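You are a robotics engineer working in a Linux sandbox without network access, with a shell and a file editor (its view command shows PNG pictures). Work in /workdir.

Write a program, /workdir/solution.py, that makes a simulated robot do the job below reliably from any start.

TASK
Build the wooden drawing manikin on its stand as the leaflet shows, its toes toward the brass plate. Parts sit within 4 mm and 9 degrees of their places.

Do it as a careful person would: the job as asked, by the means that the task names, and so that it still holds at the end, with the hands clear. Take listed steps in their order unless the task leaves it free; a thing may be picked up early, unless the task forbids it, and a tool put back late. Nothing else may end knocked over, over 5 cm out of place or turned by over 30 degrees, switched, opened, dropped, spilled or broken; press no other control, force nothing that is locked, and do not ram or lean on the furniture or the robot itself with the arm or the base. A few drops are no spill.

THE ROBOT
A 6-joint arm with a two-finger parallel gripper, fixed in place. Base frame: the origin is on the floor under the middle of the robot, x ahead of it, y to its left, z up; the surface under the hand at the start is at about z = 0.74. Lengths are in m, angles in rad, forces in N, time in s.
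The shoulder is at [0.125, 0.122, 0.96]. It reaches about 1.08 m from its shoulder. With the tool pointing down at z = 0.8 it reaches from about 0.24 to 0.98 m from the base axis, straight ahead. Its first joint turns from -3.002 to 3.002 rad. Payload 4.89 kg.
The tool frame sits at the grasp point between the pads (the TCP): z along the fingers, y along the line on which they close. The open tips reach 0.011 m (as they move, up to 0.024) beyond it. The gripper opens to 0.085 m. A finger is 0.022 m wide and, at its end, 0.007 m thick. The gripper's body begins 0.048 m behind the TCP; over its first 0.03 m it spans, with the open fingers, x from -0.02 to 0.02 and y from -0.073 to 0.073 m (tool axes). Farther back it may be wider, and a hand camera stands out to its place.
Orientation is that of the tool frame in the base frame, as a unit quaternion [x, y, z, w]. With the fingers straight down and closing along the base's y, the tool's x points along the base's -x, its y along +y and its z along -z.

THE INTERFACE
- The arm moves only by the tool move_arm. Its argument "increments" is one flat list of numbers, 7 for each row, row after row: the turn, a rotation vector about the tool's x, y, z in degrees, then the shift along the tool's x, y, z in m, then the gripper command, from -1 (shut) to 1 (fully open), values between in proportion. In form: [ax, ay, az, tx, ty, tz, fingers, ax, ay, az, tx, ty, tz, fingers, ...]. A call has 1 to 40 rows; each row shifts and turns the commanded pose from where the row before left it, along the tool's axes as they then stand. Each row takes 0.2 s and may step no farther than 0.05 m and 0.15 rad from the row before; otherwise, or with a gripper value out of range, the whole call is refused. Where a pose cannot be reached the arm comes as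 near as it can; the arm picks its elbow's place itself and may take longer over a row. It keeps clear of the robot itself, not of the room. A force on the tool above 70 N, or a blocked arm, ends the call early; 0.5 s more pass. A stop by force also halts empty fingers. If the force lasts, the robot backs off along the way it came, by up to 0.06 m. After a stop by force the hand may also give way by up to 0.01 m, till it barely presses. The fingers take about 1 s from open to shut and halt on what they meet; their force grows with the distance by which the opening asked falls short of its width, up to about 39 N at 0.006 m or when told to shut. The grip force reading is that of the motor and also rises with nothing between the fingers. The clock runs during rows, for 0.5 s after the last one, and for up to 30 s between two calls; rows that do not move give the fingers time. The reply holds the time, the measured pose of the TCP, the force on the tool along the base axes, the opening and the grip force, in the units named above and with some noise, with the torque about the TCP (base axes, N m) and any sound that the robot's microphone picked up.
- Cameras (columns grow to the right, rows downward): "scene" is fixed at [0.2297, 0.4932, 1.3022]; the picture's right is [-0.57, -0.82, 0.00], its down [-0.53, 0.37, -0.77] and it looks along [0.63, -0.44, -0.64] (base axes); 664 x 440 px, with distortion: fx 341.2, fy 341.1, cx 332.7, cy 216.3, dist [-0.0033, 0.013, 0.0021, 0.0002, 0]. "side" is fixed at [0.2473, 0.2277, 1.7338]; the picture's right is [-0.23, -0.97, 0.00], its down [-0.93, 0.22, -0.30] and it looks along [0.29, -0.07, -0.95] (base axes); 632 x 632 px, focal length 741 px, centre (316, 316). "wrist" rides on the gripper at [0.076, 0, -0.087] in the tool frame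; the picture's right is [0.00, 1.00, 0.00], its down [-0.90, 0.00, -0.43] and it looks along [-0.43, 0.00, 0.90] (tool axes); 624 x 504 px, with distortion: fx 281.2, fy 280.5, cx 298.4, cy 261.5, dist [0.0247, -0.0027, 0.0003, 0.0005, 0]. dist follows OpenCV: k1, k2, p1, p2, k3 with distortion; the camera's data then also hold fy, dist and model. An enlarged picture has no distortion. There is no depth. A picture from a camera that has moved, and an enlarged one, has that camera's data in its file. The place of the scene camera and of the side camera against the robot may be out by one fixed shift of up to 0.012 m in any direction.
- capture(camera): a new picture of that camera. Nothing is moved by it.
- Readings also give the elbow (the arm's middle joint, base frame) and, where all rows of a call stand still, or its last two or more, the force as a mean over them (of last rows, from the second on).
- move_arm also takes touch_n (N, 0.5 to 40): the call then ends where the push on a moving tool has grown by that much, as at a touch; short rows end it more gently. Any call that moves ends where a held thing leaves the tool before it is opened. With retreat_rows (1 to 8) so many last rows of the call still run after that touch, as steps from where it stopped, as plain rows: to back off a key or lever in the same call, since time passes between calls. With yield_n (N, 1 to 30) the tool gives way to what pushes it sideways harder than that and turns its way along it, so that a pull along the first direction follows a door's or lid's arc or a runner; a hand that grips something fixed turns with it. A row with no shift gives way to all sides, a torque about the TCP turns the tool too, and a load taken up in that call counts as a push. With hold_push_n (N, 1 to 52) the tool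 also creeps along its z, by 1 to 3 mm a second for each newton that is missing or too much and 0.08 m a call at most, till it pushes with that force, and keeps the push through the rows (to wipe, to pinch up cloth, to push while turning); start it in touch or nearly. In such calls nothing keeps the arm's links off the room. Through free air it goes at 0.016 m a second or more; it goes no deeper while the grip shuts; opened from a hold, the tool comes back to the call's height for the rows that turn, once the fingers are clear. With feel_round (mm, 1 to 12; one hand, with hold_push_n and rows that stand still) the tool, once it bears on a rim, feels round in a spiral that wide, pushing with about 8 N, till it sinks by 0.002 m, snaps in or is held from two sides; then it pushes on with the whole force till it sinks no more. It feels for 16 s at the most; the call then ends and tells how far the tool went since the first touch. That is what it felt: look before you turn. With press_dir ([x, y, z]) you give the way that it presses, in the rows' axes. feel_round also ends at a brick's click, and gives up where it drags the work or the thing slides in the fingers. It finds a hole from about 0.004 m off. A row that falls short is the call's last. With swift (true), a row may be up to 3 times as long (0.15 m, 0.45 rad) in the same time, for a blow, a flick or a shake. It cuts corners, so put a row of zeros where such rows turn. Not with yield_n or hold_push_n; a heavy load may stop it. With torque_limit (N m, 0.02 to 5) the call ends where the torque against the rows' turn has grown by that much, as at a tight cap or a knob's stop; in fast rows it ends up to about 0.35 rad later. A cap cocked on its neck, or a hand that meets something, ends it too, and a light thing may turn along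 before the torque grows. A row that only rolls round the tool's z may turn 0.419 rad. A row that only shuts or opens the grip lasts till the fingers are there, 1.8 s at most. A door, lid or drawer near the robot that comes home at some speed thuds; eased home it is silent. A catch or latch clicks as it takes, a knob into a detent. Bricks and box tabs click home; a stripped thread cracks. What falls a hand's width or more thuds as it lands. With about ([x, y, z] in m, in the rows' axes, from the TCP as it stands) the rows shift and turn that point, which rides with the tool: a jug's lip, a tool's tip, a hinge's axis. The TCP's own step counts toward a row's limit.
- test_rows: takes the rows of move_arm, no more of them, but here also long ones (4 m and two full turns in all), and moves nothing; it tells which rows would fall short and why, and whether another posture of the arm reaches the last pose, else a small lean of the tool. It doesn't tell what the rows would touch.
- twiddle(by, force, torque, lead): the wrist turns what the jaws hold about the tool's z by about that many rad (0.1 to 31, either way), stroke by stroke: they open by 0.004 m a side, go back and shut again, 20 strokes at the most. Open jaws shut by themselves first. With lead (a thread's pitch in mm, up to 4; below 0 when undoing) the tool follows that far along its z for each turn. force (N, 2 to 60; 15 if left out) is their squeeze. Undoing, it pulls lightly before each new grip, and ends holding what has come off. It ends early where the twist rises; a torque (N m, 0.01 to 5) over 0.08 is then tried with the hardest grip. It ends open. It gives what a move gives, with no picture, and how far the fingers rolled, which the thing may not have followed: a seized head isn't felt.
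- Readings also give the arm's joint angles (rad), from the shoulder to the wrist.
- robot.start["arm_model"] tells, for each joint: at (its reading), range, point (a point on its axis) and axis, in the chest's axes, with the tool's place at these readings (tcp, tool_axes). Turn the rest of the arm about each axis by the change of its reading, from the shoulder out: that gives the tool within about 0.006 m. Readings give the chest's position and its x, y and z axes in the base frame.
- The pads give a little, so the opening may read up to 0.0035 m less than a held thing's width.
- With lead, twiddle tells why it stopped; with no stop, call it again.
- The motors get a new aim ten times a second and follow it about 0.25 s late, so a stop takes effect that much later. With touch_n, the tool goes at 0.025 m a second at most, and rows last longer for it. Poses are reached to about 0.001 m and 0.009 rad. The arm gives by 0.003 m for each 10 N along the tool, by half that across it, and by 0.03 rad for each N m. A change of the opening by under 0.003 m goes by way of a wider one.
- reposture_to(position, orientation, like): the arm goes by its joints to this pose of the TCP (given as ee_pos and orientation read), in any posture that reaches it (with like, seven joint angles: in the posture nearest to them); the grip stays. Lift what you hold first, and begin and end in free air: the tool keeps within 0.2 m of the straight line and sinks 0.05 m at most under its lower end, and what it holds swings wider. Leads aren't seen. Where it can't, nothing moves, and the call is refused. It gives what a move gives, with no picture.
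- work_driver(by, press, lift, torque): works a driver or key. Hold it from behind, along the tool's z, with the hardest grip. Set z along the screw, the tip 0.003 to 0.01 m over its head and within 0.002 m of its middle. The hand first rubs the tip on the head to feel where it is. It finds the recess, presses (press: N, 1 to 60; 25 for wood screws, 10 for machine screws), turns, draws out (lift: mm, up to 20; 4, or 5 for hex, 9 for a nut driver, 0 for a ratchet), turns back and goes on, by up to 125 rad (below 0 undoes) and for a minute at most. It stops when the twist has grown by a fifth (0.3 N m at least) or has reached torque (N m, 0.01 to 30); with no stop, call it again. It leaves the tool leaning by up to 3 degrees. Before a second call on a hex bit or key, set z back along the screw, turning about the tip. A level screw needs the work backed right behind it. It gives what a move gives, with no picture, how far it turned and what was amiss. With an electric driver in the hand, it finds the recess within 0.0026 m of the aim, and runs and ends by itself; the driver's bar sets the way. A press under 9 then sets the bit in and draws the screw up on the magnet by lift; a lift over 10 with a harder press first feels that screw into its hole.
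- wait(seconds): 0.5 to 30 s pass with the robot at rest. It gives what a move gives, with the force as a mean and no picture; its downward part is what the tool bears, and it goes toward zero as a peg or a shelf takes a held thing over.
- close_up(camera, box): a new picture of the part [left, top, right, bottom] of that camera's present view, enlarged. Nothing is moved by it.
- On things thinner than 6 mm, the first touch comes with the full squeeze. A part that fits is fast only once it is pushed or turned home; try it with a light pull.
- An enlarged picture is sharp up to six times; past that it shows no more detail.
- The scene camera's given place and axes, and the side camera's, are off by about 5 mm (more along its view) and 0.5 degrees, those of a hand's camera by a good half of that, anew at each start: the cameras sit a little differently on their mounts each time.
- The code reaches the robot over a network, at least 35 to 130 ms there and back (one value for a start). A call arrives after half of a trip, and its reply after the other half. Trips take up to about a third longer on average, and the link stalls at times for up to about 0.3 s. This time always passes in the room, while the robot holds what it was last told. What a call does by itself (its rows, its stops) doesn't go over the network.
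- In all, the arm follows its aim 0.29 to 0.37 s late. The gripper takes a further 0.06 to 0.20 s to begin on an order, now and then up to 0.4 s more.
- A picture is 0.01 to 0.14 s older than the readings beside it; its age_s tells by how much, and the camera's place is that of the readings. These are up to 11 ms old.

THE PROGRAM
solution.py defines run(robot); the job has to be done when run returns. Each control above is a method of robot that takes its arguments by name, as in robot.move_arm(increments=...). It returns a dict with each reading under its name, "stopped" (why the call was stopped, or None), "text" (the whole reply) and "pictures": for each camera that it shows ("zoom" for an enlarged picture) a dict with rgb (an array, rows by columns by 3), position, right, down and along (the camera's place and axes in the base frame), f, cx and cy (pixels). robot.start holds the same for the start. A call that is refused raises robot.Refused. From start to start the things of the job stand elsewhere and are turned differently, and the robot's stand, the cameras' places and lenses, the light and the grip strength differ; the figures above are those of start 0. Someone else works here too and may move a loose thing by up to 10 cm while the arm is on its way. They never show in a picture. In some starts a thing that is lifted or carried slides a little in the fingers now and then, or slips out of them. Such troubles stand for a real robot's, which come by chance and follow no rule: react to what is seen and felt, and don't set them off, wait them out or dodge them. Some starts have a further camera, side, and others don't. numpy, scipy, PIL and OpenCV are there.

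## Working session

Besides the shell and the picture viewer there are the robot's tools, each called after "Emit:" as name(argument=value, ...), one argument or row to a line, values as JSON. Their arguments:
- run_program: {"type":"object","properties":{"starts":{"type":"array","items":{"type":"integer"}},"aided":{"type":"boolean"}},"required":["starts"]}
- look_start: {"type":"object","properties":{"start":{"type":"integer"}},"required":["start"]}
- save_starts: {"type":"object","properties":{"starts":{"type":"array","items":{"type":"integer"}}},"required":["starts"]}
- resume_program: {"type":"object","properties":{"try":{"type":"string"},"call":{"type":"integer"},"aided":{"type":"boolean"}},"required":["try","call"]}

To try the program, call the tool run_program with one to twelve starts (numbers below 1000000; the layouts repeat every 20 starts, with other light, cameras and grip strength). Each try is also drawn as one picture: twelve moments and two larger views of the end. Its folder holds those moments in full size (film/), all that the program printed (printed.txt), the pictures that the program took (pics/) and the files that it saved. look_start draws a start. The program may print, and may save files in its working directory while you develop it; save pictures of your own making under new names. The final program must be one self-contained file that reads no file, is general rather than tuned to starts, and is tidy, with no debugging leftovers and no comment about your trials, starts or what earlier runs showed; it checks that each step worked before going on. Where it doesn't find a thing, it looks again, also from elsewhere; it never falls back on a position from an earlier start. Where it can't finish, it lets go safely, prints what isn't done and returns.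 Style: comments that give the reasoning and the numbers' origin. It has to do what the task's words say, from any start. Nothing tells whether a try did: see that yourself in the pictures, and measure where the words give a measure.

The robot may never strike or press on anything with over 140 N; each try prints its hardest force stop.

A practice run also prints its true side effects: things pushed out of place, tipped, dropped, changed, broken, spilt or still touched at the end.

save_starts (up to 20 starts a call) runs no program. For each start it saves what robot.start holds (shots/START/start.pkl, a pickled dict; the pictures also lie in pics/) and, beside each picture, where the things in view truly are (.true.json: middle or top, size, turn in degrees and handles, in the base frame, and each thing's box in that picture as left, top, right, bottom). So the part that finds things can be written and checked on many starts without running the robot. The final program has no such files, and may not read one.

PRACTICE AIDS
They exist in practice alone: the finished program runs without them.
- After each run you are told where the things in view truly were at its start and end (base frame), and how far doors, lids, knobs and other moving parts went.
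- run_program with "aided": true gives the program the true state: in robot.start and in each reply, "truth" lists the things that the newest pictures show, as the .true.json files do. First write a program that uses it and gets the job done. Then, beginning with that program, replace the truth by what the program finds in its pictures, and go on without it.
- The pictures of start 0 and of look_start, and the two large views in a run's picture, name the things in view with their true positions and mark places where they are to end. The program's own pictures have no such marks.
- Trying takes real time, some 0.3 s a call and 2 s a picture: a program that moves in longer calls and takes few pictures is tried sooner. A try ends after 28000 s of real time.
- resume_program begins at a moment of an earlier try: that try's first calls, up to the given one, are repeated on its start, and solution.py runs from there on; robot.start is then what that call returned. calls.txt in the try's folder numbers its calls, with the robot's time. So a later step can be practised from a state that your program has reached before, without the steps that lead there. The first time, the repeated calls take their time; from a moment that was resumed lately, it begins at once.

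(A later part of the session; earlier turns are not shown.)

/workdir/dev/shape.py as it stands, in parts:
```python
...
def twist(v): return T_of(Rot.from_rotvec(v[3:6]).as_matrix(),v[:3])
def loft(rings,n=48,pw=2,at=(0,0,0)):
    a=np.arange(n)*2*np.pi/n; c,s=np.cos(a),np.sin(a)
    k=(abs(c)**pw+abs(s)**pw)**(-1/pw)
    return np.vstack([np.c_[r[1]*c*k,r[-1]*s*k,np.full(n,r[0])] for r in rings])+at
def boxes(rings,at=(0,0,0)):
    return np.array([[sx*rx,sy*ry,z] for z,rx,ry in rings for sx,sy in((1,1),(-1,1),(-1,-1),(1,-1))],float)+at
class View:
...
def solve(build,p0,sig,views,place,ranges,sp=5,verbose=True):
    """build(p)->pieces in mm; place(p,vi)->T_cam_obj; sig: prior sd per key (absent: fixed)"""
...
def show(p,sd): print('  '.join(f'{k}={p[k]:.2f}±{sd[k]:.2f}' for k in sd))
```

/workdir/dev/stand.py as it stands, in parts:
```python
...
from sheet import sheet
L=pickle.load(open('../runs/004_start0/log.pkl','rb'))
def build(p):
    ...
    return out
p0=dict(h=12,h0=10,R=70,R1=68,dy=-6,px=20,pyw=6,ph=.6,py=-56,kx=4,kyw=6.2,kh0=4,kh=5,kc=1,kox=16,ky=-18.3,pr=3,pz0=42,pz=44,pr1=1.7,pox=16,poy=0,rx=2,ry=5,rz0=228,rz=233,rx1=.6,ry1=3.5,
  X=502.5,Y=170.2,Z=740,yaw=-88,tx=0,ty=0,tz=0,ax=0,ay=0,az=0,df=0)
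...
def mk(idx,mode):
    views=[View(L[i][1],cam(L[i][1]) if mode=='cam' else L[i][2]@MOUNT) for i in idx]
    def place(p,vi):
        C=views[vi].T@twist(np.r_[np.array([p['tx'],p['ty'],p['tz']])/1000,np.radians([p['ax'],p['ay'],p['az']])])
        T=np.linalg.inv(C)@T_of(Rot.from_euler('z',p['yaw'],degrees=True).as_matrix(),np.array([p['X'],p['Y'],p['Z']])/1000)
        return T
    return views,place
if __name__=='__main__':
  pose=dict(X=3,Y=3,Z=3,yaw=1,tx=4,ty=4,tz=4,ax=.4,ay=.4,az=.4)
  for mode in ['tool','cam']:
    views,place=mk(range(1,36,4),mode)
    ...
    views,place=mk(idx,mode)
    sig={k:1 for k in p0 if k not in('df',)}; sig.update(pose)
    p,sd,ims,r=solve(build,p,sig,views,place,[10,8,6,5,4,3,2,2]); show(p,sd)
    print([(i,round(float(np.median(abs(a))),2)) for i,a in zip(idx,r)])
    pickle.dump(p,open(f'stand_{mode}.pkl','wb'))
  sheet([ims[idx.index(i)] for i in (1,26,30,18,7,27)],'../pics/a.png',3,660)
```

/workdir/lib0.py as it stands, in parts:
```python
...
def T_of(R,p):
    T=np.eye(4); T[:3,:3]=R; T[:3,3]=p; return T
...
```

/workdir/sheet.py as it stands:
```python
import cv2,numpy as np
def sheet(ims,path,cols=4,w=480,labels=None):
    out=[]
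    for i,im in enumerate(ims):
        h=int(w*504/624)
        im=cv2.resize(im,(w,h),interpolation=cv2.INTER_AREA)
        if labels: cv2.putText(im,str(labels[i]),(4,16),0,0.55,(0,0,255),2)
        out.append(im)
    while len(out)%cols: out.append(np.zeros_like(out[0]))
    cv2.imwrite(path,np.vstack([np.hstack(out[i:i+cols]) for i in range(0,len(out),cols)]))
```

View /workdir/pics/a.png

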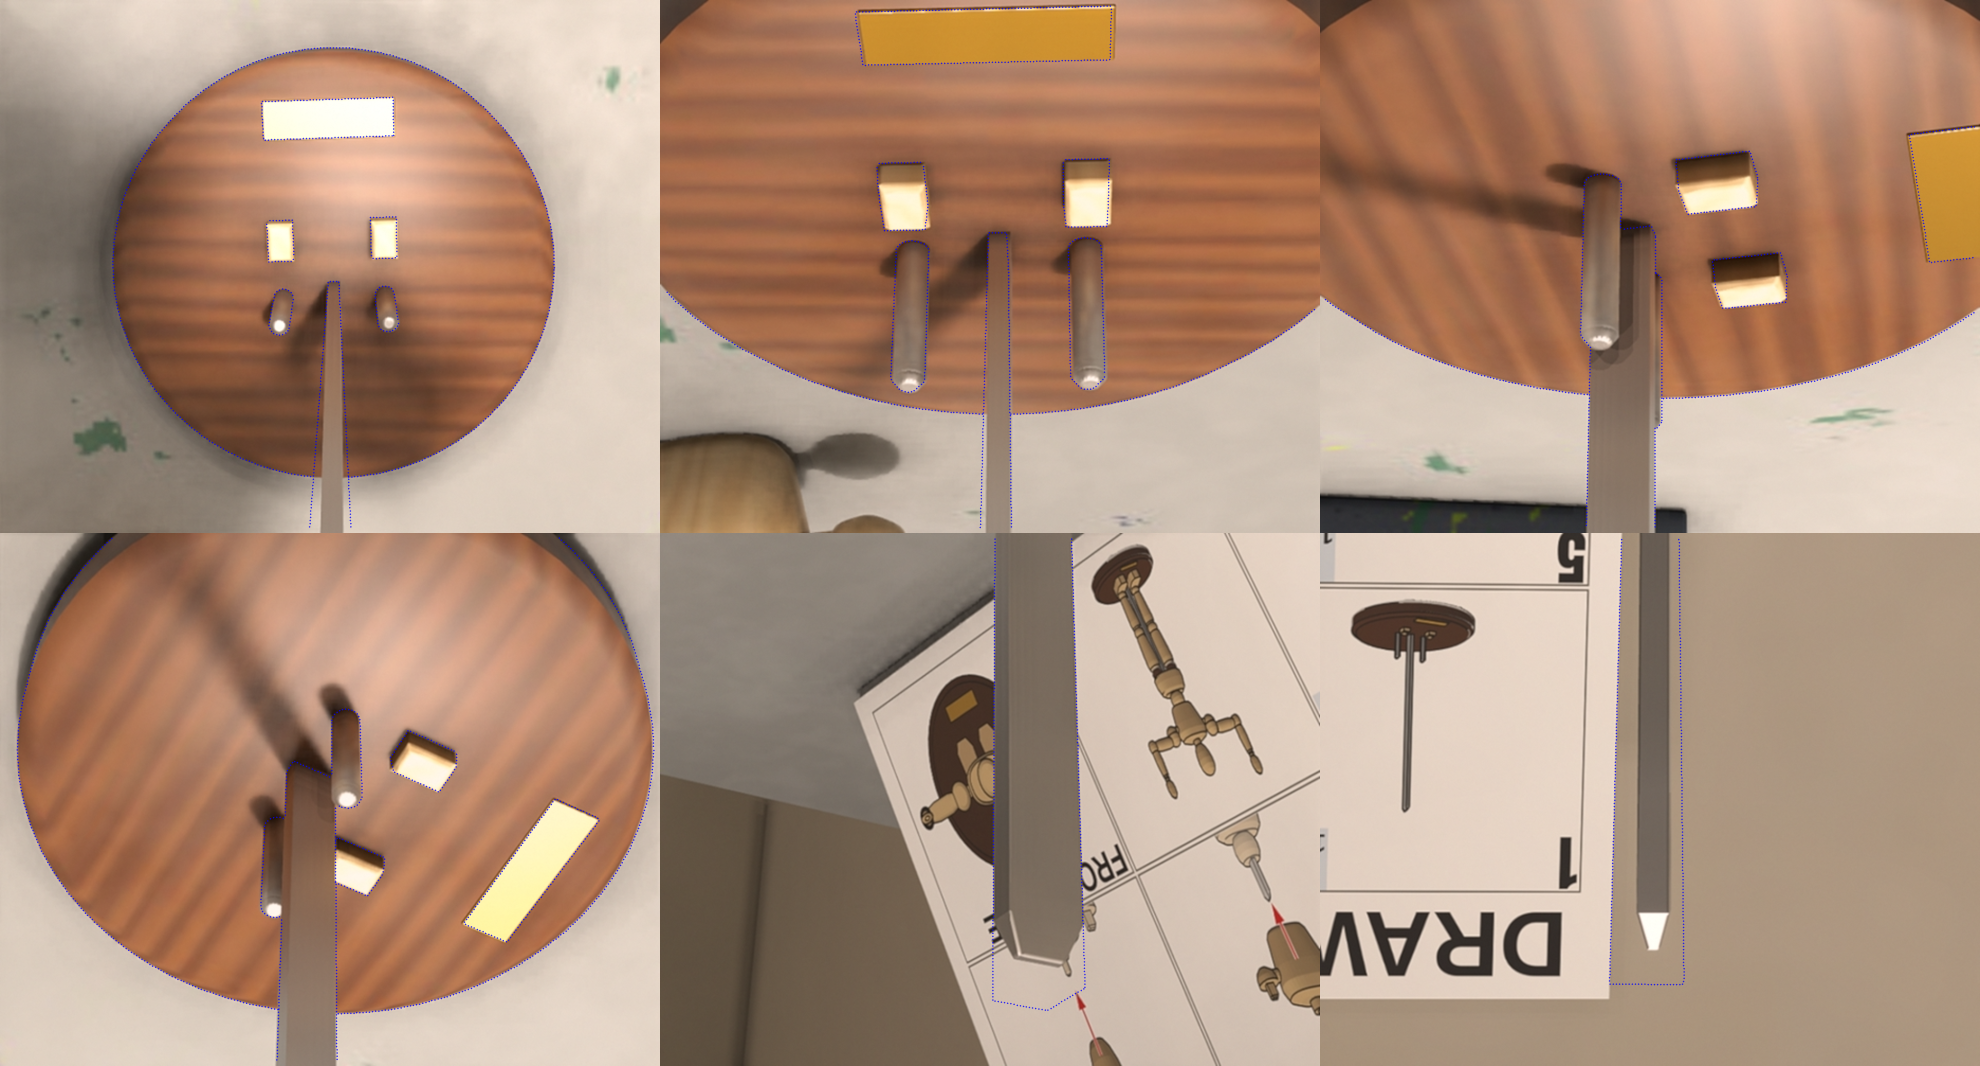

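```bash
cd /workdir/dev; python3 - <<'E'
s=open('stand.py').read()
s=s.replace("h=12,h0=10,R=70,R1=68","h=20,h0=16,R=70,R1=65").replace("kyw=6.2,kh0=4,kh=5,kc=1","kyw=6,kh0=4,kh=5.5,kc=.7").replace("ky=-18.3","ky=-19").replace("pz0=42,pz=44","pz0=48,pz=50").replace("rz0=228","rz0=227").replace("ry1=3.5","ry1=3")
s=s.replace("sig={k:1 for k in p0 if k not in('df',)}; sig.update(pose)","sig={k:1 for k in p0 if k not in('df','kc')}; sig.update(pose); sig.update(kh0=.02,rx1=.03,ry1=.03,h0=.05)\n    p,sd,ims,r=solve(build,p,pose,views,place,[20,14,10,7,5,4],verbose=False); show(p,sd)")
s=s.replace("[10,8,6,5,4,3,2,2]); show","[6,5,4,3,2,2,2],verbose=False); show")
s=s.replace("for mode in ['tool','cam']","for mode in ['cam','tool']")
open('stand.py','w').write(s)
E
time python3 stand.py
```

```text
X=502.20±0.01  Y=170.43±0.01  Z=739.40±0.03  yaw=-87.74±0.03  tx=0.02±0.04  ty=-2.77±0.08  tz=1.29±0.04  ax=-0.06±0.01  ay=-0.01±0.01  az=-0.16±0.01
X=502.18±0.00  Y=170.47±0.00  Z=739.32±0.02  yaw=-87.72±0.01  tx=-0.11±0.02  ty=-2.71±0.04  tz=1.52±0.02  ax=-0.05±0.01  ay=0.01±0.00  az=-0.09±0.00
h=19.66±0.03  h0=15.86±0.03  R=70.03±0.02  R1=64.88±0.04  dy=-5.89±0.01  px=19.84±0.03  pyw=5.77±0.01  ph=0.45±0.03  py=-56.11±0.02  kx=3.98±0.01  kyw=6.03±0.01  kh0=4.00±0.02  kh=5.86±0.03  kox=16.07±0.01  ky=-19.00±0.02  pr=3.00±0.01  pz0=47.89±0.08  pz=49.53±0.20  pr1=1.75±0.21  pox=15.96±0.01  poy=0.11±0.01  rx=1.99±0.01  ry=5.02±0.01  rz0=228.91±0.10  rz=232.73±0.08  rx1=0.60±0.03  ry1=3.02±0.03  X=502.12±0.01  Y=170.40±0.00  Z=739.64±0.04  yaw=-87.78±0.02  tx=-0.24±0.03  ty=-2.59±0.07  tz=1.36±0.11  ax=-0.04±0.01  ay=0.03±0.00  az=-0.08±0.01
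[(1, 0.22), (2, 0.31), (3, 0.9), (5, 0.36), (6, 0.46), (7, 0.33), (9, 0.42), (10, 0.51), (11, 0.36), (13, 0.28), (14, 0.31), (15, 0.4), (17, 0.54), (18, 0.91), (19, 2.64), (21, 0.7), (22, 0.95), (23, 0.32), (25, 0.64), (26, 0.97), (27, 1.61), (29, 0.54), (30, 0.54), (33, 0.49), (34, 0.51)]
X=502.74±0.01  Y=170.00±0.01  Z=740.12±0.03  yaw=-88.18±0.03  tx=0.26±0.04  ty=-2.88±0.08  tz=1.02±0.04  ax=-0.07±0.01  ay=-0.06±0.01  az=-0.08±0.01
X=502.76±0.00  Y=169.99±0.00  Z=739.97±0.02  yaw=-88.24±0.01  tx=0.24±0.02  ty=-2.94±0.04  tz=1.43±0.02  ax=-0.07±0.00  ay=-0.06±0.00  az=-0.07±0.00
h=19.54±0.03  h0=15.70±0.03  R=69.73±0.02  R1=64.92±0.04  dy=-6.13±0.01  px=19.61±0.02  pyw=5.68±0.01  ph=0.61±0.03  py=-56.10±0.02  kx=4.00±0.01  kyw=6.01±0.01  kh0=4.01±0.02  kh=5.78±0.03  kox=16.06±0.01  ky=-19.12±0.02  pr=2.96±0.01  pz0=47.52±0.06  pz=49.60±0.21  pr1=1.24±0.23  pox=15.98±0.01  poy=-0.03±0.01  rx=1.99±0.00  ry=4.99±0.01  rz0=227.82±0.09  rz=231.95±0.08  rx1=0.61±0.03  ry1=2.99±0.02  X=502.82±0.00  Y=170.00±0.00  Z=740.57±0.04  yaw=-88.24±0.01  tx=0.32±0.02  ty=-2.64±0.07  tz=2.42±0.11  ax=-0.04±0.01  ay=-0.07±0.00  az=-0.05±0.00
[(1, 0.34), (2, 0.62), (3, 0.27), (5, 0.47), (6, 0.59), (7, 0.26), (9, 0.41), (10, 0.48), (11, 0.48), (13, 0.52), (14, 0.87), (15, 0.74), (17, 0.31), (18, 0.37), (19, 0.23), (21, 0.29), (22, 0.36), (23, 0.54), (25, 0.46), (26, 0.62), (27, 1.39), (29, 0.63), (30, 1.0), (33, 0.34), (34, 0.45)]
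real	0m29.049s
user	0m30.643s
sys	0m1.005s
```

View /workdir/pics/a.png

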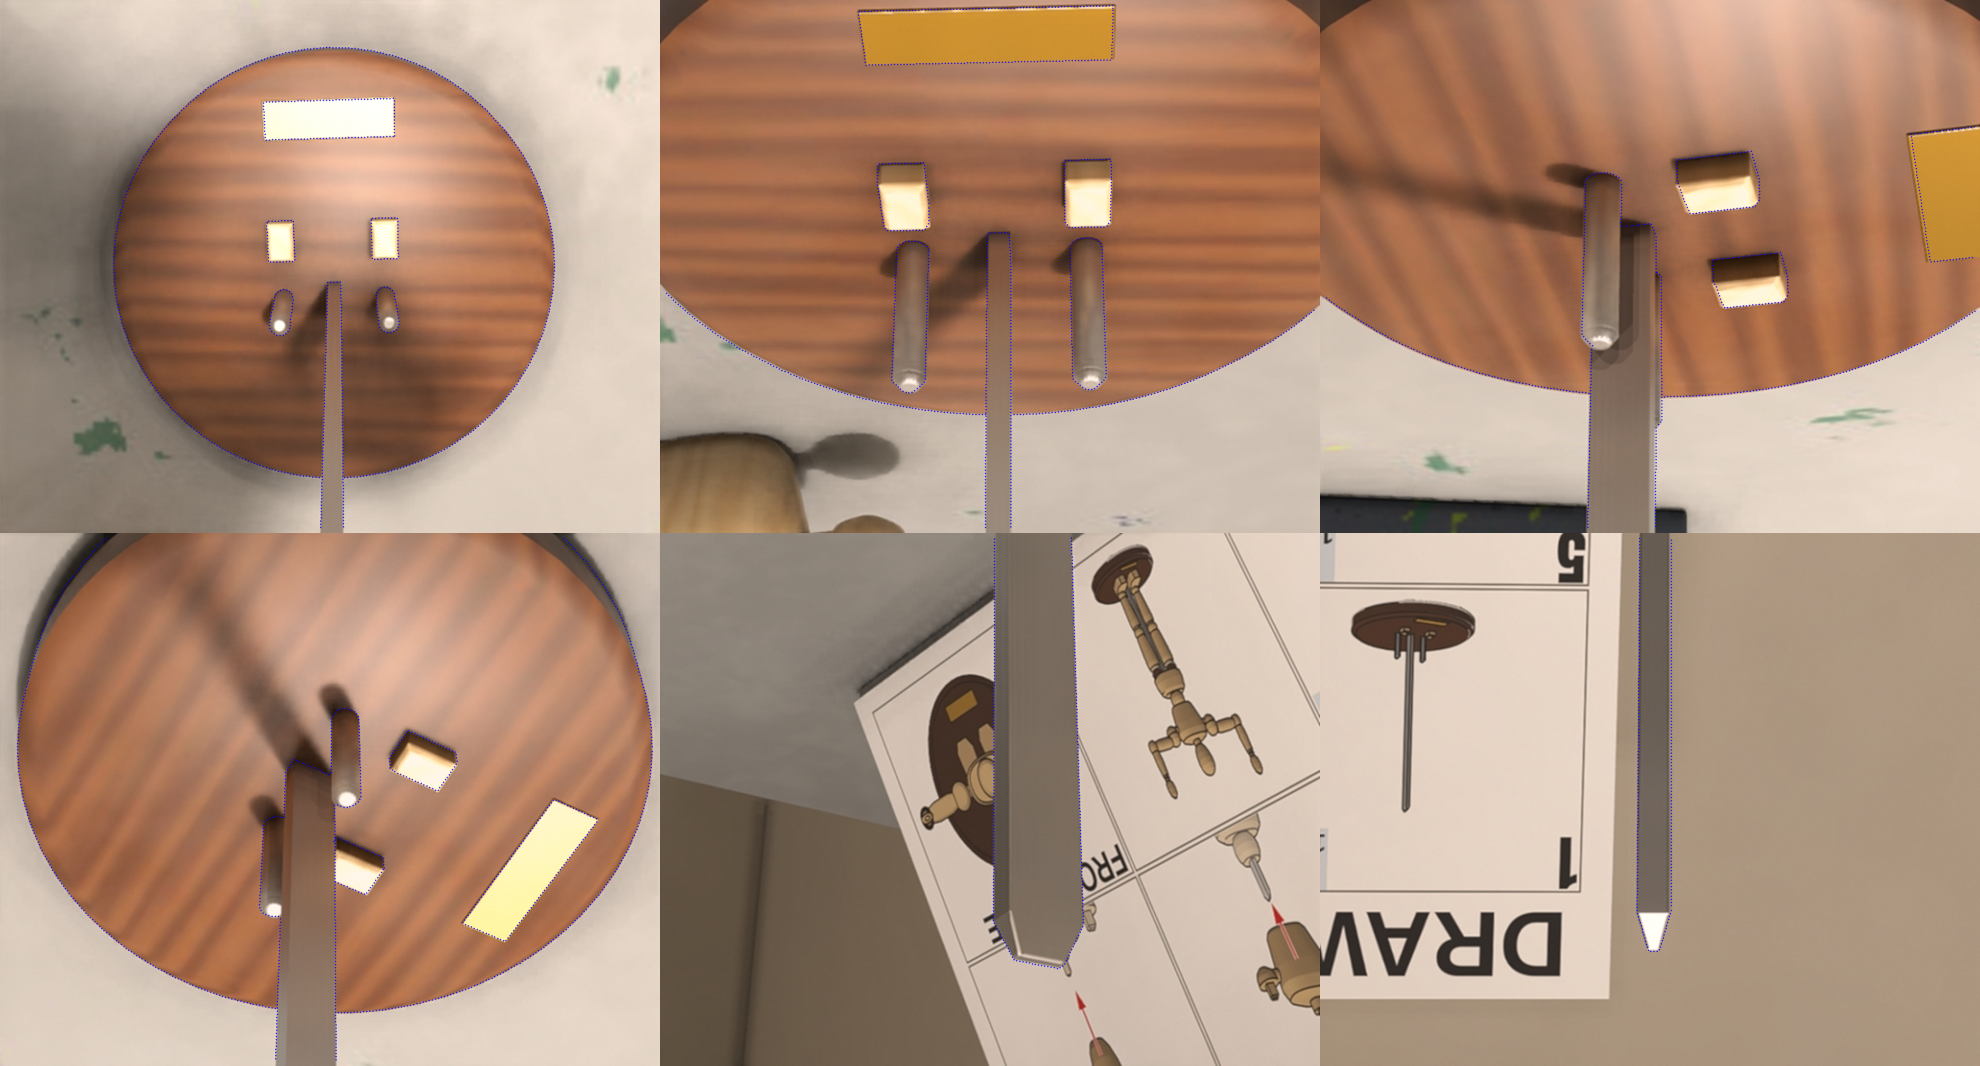

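```bash
cd /workdir/dev; cat > stand2.py <<'E'
from stand import *
idx=[i for i in range(36) if i%4 and i not in(31,35)]
for mode in ['cam','tool']:
    views,_=mk(idx,mode)
    p=pickle.load(open(f'stand_{mode}.pkl','rb'))
    p.update(h=20,h0=16,R=70,R1=65,dy=-6,px=20,pyw=6,ph=.5,py=-56,kx=4,kyw=6,kh0=4,kh=6,kox=16,ky=-19,pr=3,pz0=48,pz=50,pr1=1.6,pox=16,poy=0,rx=2,ry=5,rz0=228.5,rz=232.8,tiltx=0,tilty=0,dc=0)
    G=sorted(set(i//4 for i in idx))
    for g in G:
        for k in 'uvw': p[f'{k}{g}']=0
    def place(p,vi):
        g=idx[vi]//4
        C=views[vi].T@twist(np.r_[np.array([p['tx'],p['ty'],p['tz']])/1000,np.radians([p['ax'],p['ay'],p['az']])])
        C[:3,3]+=np.array([p[f'{k}{g}'] for k in 'uvw'])/1000
        return np.linalg.inv(C)@T_of(Rot.from_euler('zyx',[p['yaw'],p['tilty'],p['tiltx']],degrees=True).as_matrix(),np.array([p['X'],p['Y'],p['Z']])/1000)
    pose=dict(X=3,Y=3,Z=3,yaw=1,tx=4,ty=4,tz=4,ax=.4,ay=.4,az=.4,tiltx=1,tilty=1)
    p,sd,ims,r=solve(build,p,pose,views,place,[6,5,4,3,2,2,2],verbose=False); show(p,sd)
    print([(i,round(float(np.median(abs(a))),2)) for i,a in zip(idx,r)],np.median(abs(np.concatenate(r))))
    pickle.dump(p,open(f'stand2_{mode}.pkl','wb'))
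    pose.update({f'{k}{g}':.05 for k in 'uvw' for g in G}); pose.update(rz=1,rz0=1,px=1,pyw=1,ph=1,h=1)
    p,sd,ims,r=solve(build,p,pose,views,place,[3,2,2,2],verbose=False); show(p,sd)
    print([(i,round(float(np.median(abs(a))),2)) for i,a in zip(idx,r)],np.median(abs(np.concatenate(r))))
E
time python3 stand2.py
```

```text
X=502.20±0.00  Y=170.29±0.01  Z=739.32±0.02  yaw=-87.91±0.02  tx=-0.09±0.02  ty=-2.43±0.04  tz=1.81±0.02  ax=-0.02±0.00  ay=0.01±0.00  az=-0.13±0.01  tiltx=-0.12±0.00  tilty=0.02±0.00
[(1, 0.26), (2, 0.27), (3, 0.26), (5, 0.43), (6, 0.57), (7, 1.21), (9, 0.36), (10, 0.41), (11, 1.04), (13, 0.17), (14, 0.27), (15, 0.31), (17, 0.45), (18, 0.78), (19, 0.86), (21, 0.7), (22, 1.04), (23, 1.03), (25, 1.03), (26, 1.26), (27, 1.95), (29, 0.38), (30, 0.37), (33, 0.43), (34, 0.54)] 0.5004029539071946
X=502.17±0.02  Y=170.30±0.02  Z=739.52±0.07  yaw=-88.06±0.01  tx=-0.10±0.03  ty=-1.92±0.07  tz=1.56±0.06  ax=0.04±0.01  ay=0.01±0.00  az=-0.13±0.00  tiltx=-0.10±0.00  tilty=0.03±0.00  u0=-0.09±0.04  u1=0.07±0.03  u2=-0.04±0.03  u3=0.04±0.04  u4=-0.16±0.03  u5=0.24±0.03  u6=0.00±0.04  u7=-0.14±0.03  u8=0.07±0.03  v0=-0.00±0.02  v1=0.15±0.03  v2=0.08±0.03  v3=-0.01±0.03  v4=-0.06±0.03  v5=0.15±0.03  v6=-0.33±0.02  v7=-0.03±0.04  v8=0.06±0.04  w0=-0.10±0.03  w1=-0.07±0.03  w2=-0.13±0.03  w3=-0.07±0.04  w4=0.18±0.03  w5=0.25±0.03  w6=0.05±0.03  w7=0.06±0.03  w8=-0.17±0.03  rz=233.07±0.03  rz0=229.18±0.06  px=19.71±0.02  pyw=5.69±0.01  ph=0.64±0.02  h=19.96±0.01
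[(1, 0.18), (2, 0.15), (3, 0.14), (5, 0.25), (6, 0.21), (7, 0.29), (9, 0.27), (10, 0.27), (11, 0.31), (13, 0.21), (14, 0.23), (15, 0.25), (17, 0.26), (18, 0.28), (19, 0.22), (21, 0.22), (22, 0.2), (23, 0.32), (25, 0.34), (26, 0.32), (27, 1.26), (29, 0.29), (30, 0.25), (33, 0.27), (34, 0.2)] 0.24843435548534562
X=502.68±0.00  Y=170.08±0.01  Z=739.81±0.02  yaw=-88.13±0.02  tx=0.26±0.02  ty=-2.83±0.05  tz=1.84±0.02  ax=-0.05±0.01  ay=-0.06±0.00  az=-0.05±0.00  tiltx=0.03±0.00  tilty=0.05±0.00
[(1, 0.41), (2, 0.79), (3, 0.31), (5, 0.58), (6, 0.74), (7, 0.24), (9, 0.62), (10, 0.78), (11, 0.37), (13, 0.33), (14, 0.54), (15, 0.38), (17, 0.29), (18, 0.27), (19, 0.15), (21, 0.31), (22, 0.38), (23, 0.89), (25, 0.52), (26, 0.69), (27, 1.13), (29, 0.9), (30, 1.41), (33, 0.46), (34, 0.5)] 0.5025745913338522
X=502.72±0.02  Y=170.05±0.02  Z=740.17±0.07  yaw=-88.04±0.01  tx=-0.16±0.03  ty=-2.00±0.08  tz=1.42±0.06  ax=0.04±0.01  ay=0.01±0.00  az=-0.17±0.00  tiltx=0.01±0.00  tilty=0.02±0.00  u0=0.13±0.04  u1=-0.06±0.03  u2=-0.20±0.03  u3=0.26±0.04  u4=0.08±0.03  u5=0.07±0.03  u6=0.00±0.04  u7=-0.32±0.03  u8=0.05±0.03  v0=0.11±0.02  v1=-0.21±0.03  v2=0.07±0.03  v3=-0.01±0.03  v4=0.03±0.03  v5=-0.04±0.03  v6=-0.04±0.02  v7=-0.01±0.04  v8=0.08±0.04  w0=-0.09±0.04  w1=0.14±0.03  w2=0.07±0.03  w3=-0.08±0.04  w4=-0.03±0.03  w5=0.08±0.03  w6=0.17±0.03  w7=-0.16±0.03  w8=-0.10±0.03  rz=233.17±0.03  rz0=229.05±0.05  px=19.69±0.02  pyw=5.69±0.01  ph=0.65±0.02  h=19.99±0.01
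[(1, 0.19), (2, 0.18), (3, 0.14), (5, 0.27), (6, 0.25), (7, 0.25), (9, 0.26), (10, 0.27), (11, 0.22), (13, 0.18), (14, 0.27), (15, 0.29), (17, 0.29), (18, 0.27), (19, 0.36), (21, 0.2), (22, 0.32), (23, 0.48), (25, 0.3), (26, 0.28), (27, 1.22), (29, 0.31), (30, 0.37), (33, 0.26), (34, 0.26)] 0.26628427039273944
real	0m23.986s
user	0m24.876s
sys	0m0.752s
```

```bash
cd /workdir/dev; cat > parts0.py <<'E'
from shape import *
L=pickle.load(open('../runs/004_start0/log.pkl','rb'))
MOUNT=T_of(Rot.from_euler('xyz',[-25.5,0,90],degrees=True).as_matrix(),[.0763,0,-.0867])@twist(np.r_[0,-.0021,.0015,np.radians([.03,0,-.14])])
def rect(i,O,U,V,ru,rv,s=8):
    p=L[i][1];T=L[i][2]@MOUNT;K=np.array([[p['f'],0,p['cx']-.5],[0,p['f'],p['cy']-.5],[0,0,1]])
    if U is None: U=-T[:3,0]*[1,1,0]; U/=np.linalg.norm(U)
    U=np.array(U,float);V=np.array(V,float)
    M=np.c_[U/s/1000,-V/s/1000,np.array(O)+U*ru[0]/1000+V*rv[1]/1000-T[:3,3]]
    im=cv2.warpPerspective(p['rgb'][...,::-1],K@T[:3,:3].T@M,((ru[1]-ru[0])*s,(rv[1]-rv[0])*s),flags=cv2.WARP_INVERSE_MAP|cv2.INTER_CUBIC)
    o=im.copy()
    for u in range(ru[0],ru[1]):
        if u%5==0: cv2.line(o,((u-ru[0])*s,0),((u-ru[0])*s,9999),(255,0,0),1)
        if u%10==0: cv2.putText(im,str(u),((u-ru[0])*s+2,12),0,.45,(255,0,0),1)
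    for v in range(rv[0],rv[1]):
        if v%5==0: cv2.line(o,(0,(rv[1]-v)*s),(9999,(rv[1]-v)*s),(255,0,0),1); cv2.putText(im,str(v),(2,(rv[1]-v)*s-2),0,.45,(255,0,0),1)
    return cv2.addWeighted(im,.75,o,.25,0)
def XY(a):
    a=np.radians(a); return [np.cos(a),np.sin(a),0],[-np.sin(a),np.cos(a),0]
Z=[0,0,1]
if __name__=='__main__':
  r1=[rect(63,[.551,.36,.752],None,Z,(-17,17),(-5,72),9),rect(64,[.618,.341,.752],None,Z,(-17,17),(-5,72),9),rect(65,[.584,.476,.752],None,Z,(-15,15),(-5,72),9),rect(55,[.616,.099,.74],XY(-75)[0],Z,(-57,57),(-5,72),9)]
  r2=[rect(57,[.551,-.002,.74],None,Z,(-20,20),(-5,45),9),rect(54,[.625,-.061,.74],None,Z,(-18,18),(-5,45),9),rect(51,[.523,-.206,.74],None,Z,(-32,32),(-5,45),9),rect(61,[.35,-.089,.74],XY(-107)[0],Z,(-36,36),(-5,45),9)]
  cv2.imwrite('../pics/a.png',np.vstack([np.hstack(r1),np.hstack(r2)]))
  r1=[rect(36,[.431,.043,.752],*XY(51),(-15,15),(-28,28),9),rect(38,[.523,-.206,.768],*XY(-27),(-32,32),(-28,28),9),rect(40,[.616,.099,.785],*XY(-75),(-59,59),(-28,28),9)]
  r2=[rect(42,[.49,-.069,.748],*XY(-86),(-40,40),(-20,25),9),rect(39,[.625,-.061,.758],*XY(112),(-16,16),(-20,25),9),rect(47,[.431,.043,.74],XY(51)[1],Z,(-30,30),(-10,35),9),rect(52,[.523,-.206,.74],None,Z,(-20,20),(-10,35),9)]
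  cv2.imwrite('../pics/b.png',np.vstack([np.hstack(r1),np.hstack(r2)]))
E
python3 parts0.py
```

```text
(no output)
```

View /workdir/pics/a.png

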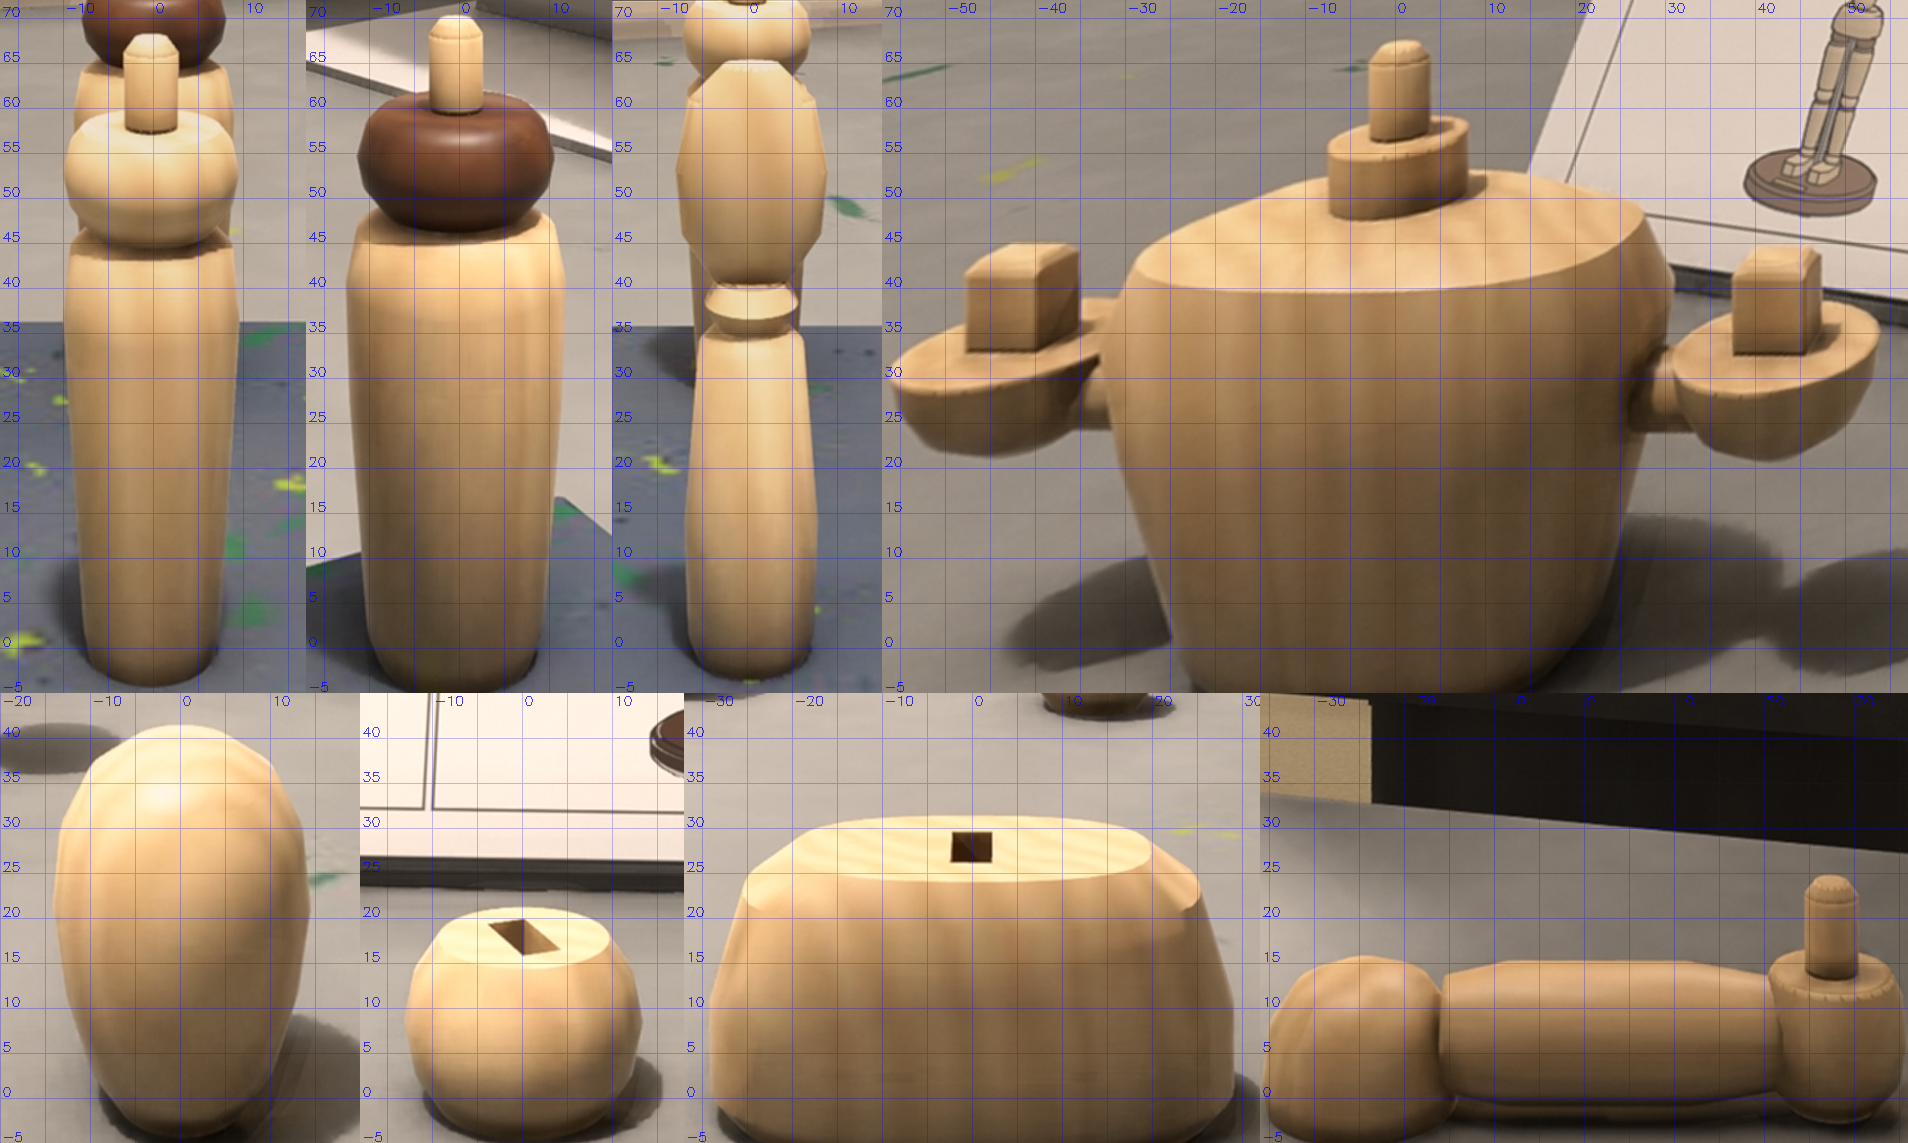

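View /workdir/pics/b.png

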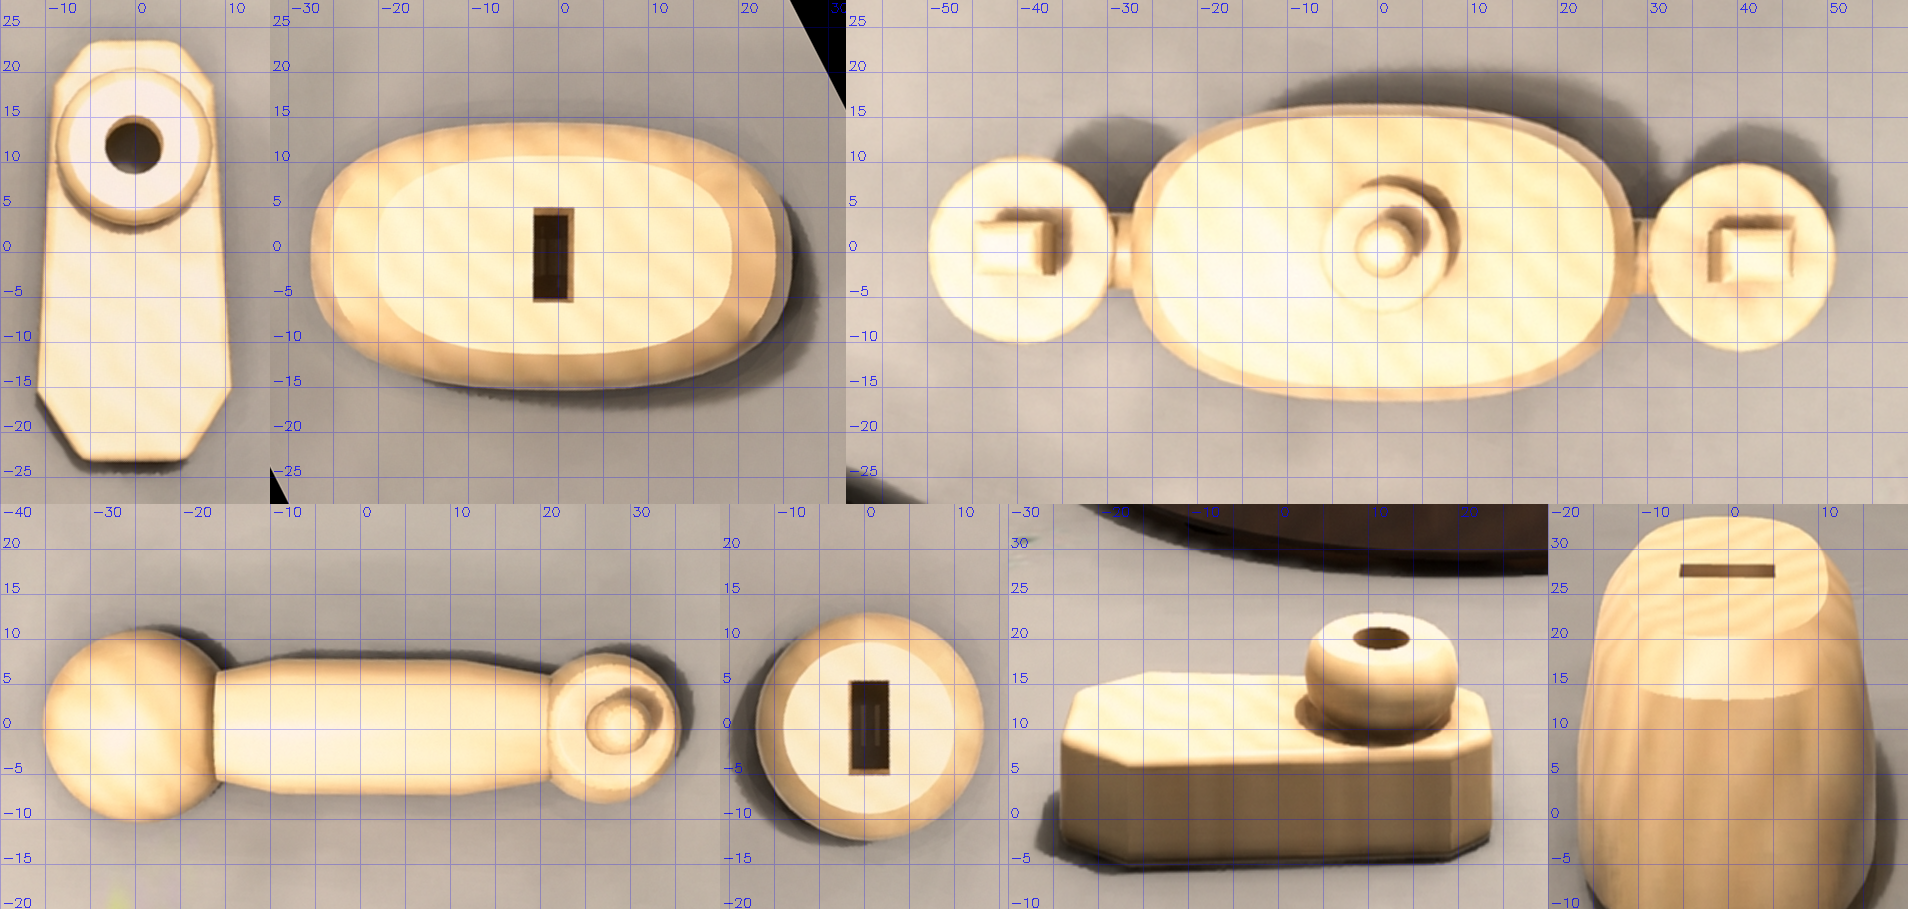

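```bash
cd /workdir/dev; cat > parts1.py <<'E'
from parts0 import *
from sheet import sheet
def prof(p,n,two=False):
    out=[];i=0
    while f'{n}z{i}' in p:
        out.append((p[f'{n}z{i}'],p[f'{n}r{i}'],p.get(f'{n}s{i}',p[f'{n}r{i}'])));i+=1
    return out
def mkp(**profiles):
    p={}
    for n,rs in profiles.items():
        for i,r in enumerate(rs):
            p[f'{n}z{i}']=r[0];p[f'{n}r{i}']=r[1]
            if len(r)>2:p[f'{n}s{i}']=r[2]
    return p
def peg(z,at=(0,0,0)): return loft([(z-1,3),(z+8.2,3),(z+10,1.6)],24,at=at)
def alongx(V,z): return np.c_[V[:,2],V[:,1],V[:,0]+z]
M={}
M['foot']=(lambda p:[(np.array([[s*p[f'x{i}'],p[f'y{i}'],z] for i in range(4) for s in(1,-1) for z in(0,p['h'])]),'wood'),(loft(prof(p,'a')),'wood'),(loft([(19.9,p['hr']),(20.02,p['hr'])],24),'hole')],
   dict(mkp(a=[(11,6),(13.5,8),(16,8.5),(18.5,8),(20,6.5)]),h=11,hr=3.2,x0=5,y0=12,x1=9,y1=7,x2=11,y2=-27,x3=6,y3=-35),['az4'],
   [([36,47,48],431-11.5*np.sin(np.radians(51)),43+11.5*np.cos(np.radians(51)),740,51),([37,50],324-11.5*np.sin(np.radians(56)),52+11.5*np.cos(np.radians(56)),740,56)])
M['shin']=(lambda p:[(loft(prof(p,'a')),'wood'),(loft(prof(p,'b')),'wood'),(peg(58),'wood')],
   mkp(a=[(0,7.2),(3,8),(33,9.8),(44,9),(46,7)],b=[(46,6.3),(49,8.7),(52,9.5),(55.5,9),(58,7)]),['az0','bz4'],[([44,63],551,360,752,0)])
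M['thigh']=(lambda p:[(loft(prof(p,'a')),'wood'),(loft(prof(p,'b')),'dark'),(peg(60),'wood')],
   mkp(a=[(0,8.7),(3,9.7),(38,12),(46,11),(48,8.5)],b=[(48,7.3),(51,10),(54,10.8),(57.5,10),(60,7.7)]),['az0','bz4'],[([45,64],618,341,752,0)])
M['forearm']=(lambda p:[(loft(prof(p,'a')),'wood'),(loft(prof(p,'b')),'wood'),(loft(prof(p,'c'),24),'wood')],
   mkp(a=[(0,6.3),(2,7),(14,7.3),(34,5.7),(36,4)],b=[(36,4),(38.5,5.2),(41,4)],c=[(41,4,3),(45,7.5,4.5),(53,8.4,4.5),(61,7,3.5),(65,3,2)]),['az0'],[([46,65,66],584,476,752,-106)])
M['head']=(lambda p:[(loft(prof(p,'a')),'wood')],mkp(a=[(0,8.5),(4,10.7),(12,13.2),(22,14.3),(30,13.2),(36,10),(39,6),(40,2.5)]),['az0'],[([41,57,58],551,-2,740,0)])
def slot(z,p): return (boxes([(z-.1,p['hx'],p['hy']),(z+.02,p['hx'],p['hy'])]),'hole')
M['ball']=(lambda p:[(loft(prof(p,'a')),'wood'),slot(18,p)],dict(mkp(a=[(0,9.5),(4,12.1),(9,13),(14,12.1),(18,9.5)]),hx=2.25,hy=5.25),['az0','az4'],[([39,53,54],625,-61,740,112)])
M['pelvis']=(lambda p:[(loft(prof(p,'a'),pw=p['pw']),'wood'),slot(28,p)],dict(mkp(a=[(0,28,15),(3,29,16),(10,29,16),(23,25,14),(28,19.5,11)]),hx=2.25,hy=5.25,pw=2.6),['az0','az4'],[([38,51,52],523,-206,740,-27)])
def chest(p):
    o=[(loft(prof(p,'a'),pw=p['pw']),'wood'),(loft([(46,p['nr']),(p['nz'],p['nr'])]),'wood'),(peg(p['nz']),'wood')]
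    for s in(1,-1):
        o+=[(loft(prof(p,'b'),at=(s*p['sx'],0,0)),'wood'),(boxes([(32,p['kx'],p['ky']),(p['kz0'],p['kx'],p['ky']),(p['kz'],p['kx']-1,p['ky']-1)],(s*p['sx'],0,0)),'wood'),(alongx(loft([(s*25,p['cr']),(s*35,p['cr'])],24),p['cz']),'wood')]
    return o
M['chest']=(chest,dict(mkp(a=[(0,19,12),(14,24,15),(33,29.5,17),(40,29,16.8),(47,26,15)],b=[(23,4.5),(26,8),(30,10),(34,10.5)]),pw=2.6,nr=7,nz=57,sx=40,kx=4,ky=3,kz0=42.5,kz=44,cr=4,cz=29),['az0'],[([40,55,56],616,99,740,-75)])
M['arm']=(lambda p:[(loft(prof(p,'a')),'wood'),(alongx(loft(prof(p,'b'),24),p['bz']),'wood'),(loft(prof(p,'c'),at=(p['L'],0,0)),'wood'),(peg(p['cz3'],(p['L'],0,0)),'wood')],
   dict(mkp(a=[(0,10),(3,10.5),(7,10.3),(11,8.5),(14,5),(15.3,1.5)],b=[(8,6),(16,7.5),(36,7.5),(47,6)],c=[(0,6),(4,8),(9,8.2),(14,7)]),bz=7.7,L=52),['az0','cz0','bz0','bz3'],
   [([42,59,60],490-25*np.cos(np.radians(-86)),-69-25*np.sin(np.radians(-86)),740,-86),([43,61,62],350-25*np.cos(np.radians(-107)),-89-25*np.sin(np.radians(-107)),740,-107)])
if __name__=='__main__':
  allims=[]
  for name in sys.argv[1:]:
    build,p,fixed,inst=M[name]; p=dict(p)
    sig={k:.15 for k in p if k not in fixed}
    views=[];own=[];pose={}
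    for n,(idx,x,y,z,a) in enumerate(inst):
        p.update({f'X{n}':x,f'Y{n}':y,f'Z{n}':z,f'A{n}':a}); pose.update({f'X{n}':1,f'Y{n}':1,f'Z{n}':.01,f'A{n}':.3})
        for i in idx:
            views.append(View(L[i][1],L[i][2]@MOUNT)); own.append(n)
            for k in 'uv': p[f'{k}{len(views)-1}']=0; sig[f'{k}{len(views)-1}']=.02
    def place(p,vi):
        n=own[vi]; C=views[vi].T@twist(np.r_[p[f'u{vi}']/1000,p[f'v{vi}']/1000,0,0,0,0])
        return np.linalg.inv(C)@T_of(Rot.from_euler('z',p[f'A{n}'],degrees=True).as_matrix(),np.array([p[f'X{n}'],p[f'Y{n}'],p[f'Z{n}']])/1000)
    p,sd,ims,r=solve(build,p,pose,views,place,[12,8,6],verbose=False,sp=3)
    sig.update(pose)
    for rs in ([8,6,5],[4,3,3],[3,2,2]):
        p,sd,ims,r=solve(build,p,sig,views,place,rs,verbose=False,sp=3)
    print('==',name,[round(float(np.median(abs(a))),2) for a in r])
    for n in 'abc':
        if f'{n}z0' in p: print(n,[tuple(round(float(v),2) for v in (r if f'{n}s0' in p else r[:2])) for r in prof(p,n)])
    print({k:round(float(v),2) for k,v in p.items() if not(len(k)==3 and k[0] in 'abc' and k[1] in 'zrs' and k[2].isdigit())})
    allims+=ims[:3]
  sheet(allims,'../pics/a.png',3,620)
E
time python3 parts1.py foot shin thigh forearm
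```

```text
== foot [0.23, 0.45, 0.56, 0.26, 0.5]
a [(11.0, 6.0), (13.5, 8.0), (16.37, 8.52), (18.89, 8.06), (20.0, 7.05)]
{'h': 11.67, 'hr': 3.13, 'x0': 4.78, 'y0': 11.76, 'x1': 8.82, 'y1': 6.86, 'x2': 10.81, 'y2': -27.06, 'x3': 5.75, 'y3': -34.85, 'X0': 421.95, 'Y0': 50.15, 'Z0': 740.03, 'A0': 51.08, 'u0': -0.03, 'v0': 0.15, 'u1': 0.1, 'v1': -0.04, 'u2': 0.09, 'v2': 0.14, 'X1': 314.47, 'Y1': 58.86, 'Z1': 740.03, 'A1': 55.67, 'u3': 0.03, 'v3': -0.01, 'u4': 0.02, 'v4': -0.01}
== shin [0.14, 0.38]
a [(0.0, 7.29), (3.01, 7.51), (33.39, 9.69), (44.28, 9.19), (46.1, 7.09)]
b [(45.99, 6.32), (48.96, 8.76), (52.47, 9.83), (56.07, 9.15), (58.0, 7.58)]
{'X0': 551.19, 'Y0': 360.26, 'Z0': 752.03, 'A0': -0.45, 'u0': -0.05, 'v0': -0.03, 'u1': 0.06, 'v1': 0.04}
== thigh [0.28, 0.34]
a [(0.0, 9.27), (3.23, 9.98), (38.08, 12.36), (46.24, 11.25), (48.28, 8.72)]
b [(48.67, 7.73), (51.35, 10.08), (54.44, 11.02), (58.27, 10.01), (60.0, 8.14)]
{'X0': 618.43, 'Y0': 341.06, 'Z0': 752.03, 'A0': -0.11, 'u0': 0.06, 'v0': 0.03, 'u1': -0.06, 'v1': 0.03}
== forearm [0.54, 0.23, 0.21]
a [(0.0, 6.9), (2.03, 7.06), (13.88, 7.43), (33.81, 5.83), (35.94, 3.93)]
b [(36.39, 3.51), (38.34, 5.25), (40.76, 3.65)]
c [(40.85, 4.21, 2.78), (45.69, 7.78, 3.7), (52.7, 8.51, 3.7), (60.91, 7.01, 2.9), (65.02, 2.98, 1.06)]
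{'X0': 584.9, 'Y0': 475.64, 'Z0': 751.96, 'A0': -106.06, 'u0': -0.03, 'v0': -0.12, 'u1': 0.32, 'v1': 0.03, 'u2': -0.26, 'v2': 0.07}
real	0m7.470s
user	0m8.435s
sys	0m0.417s
```

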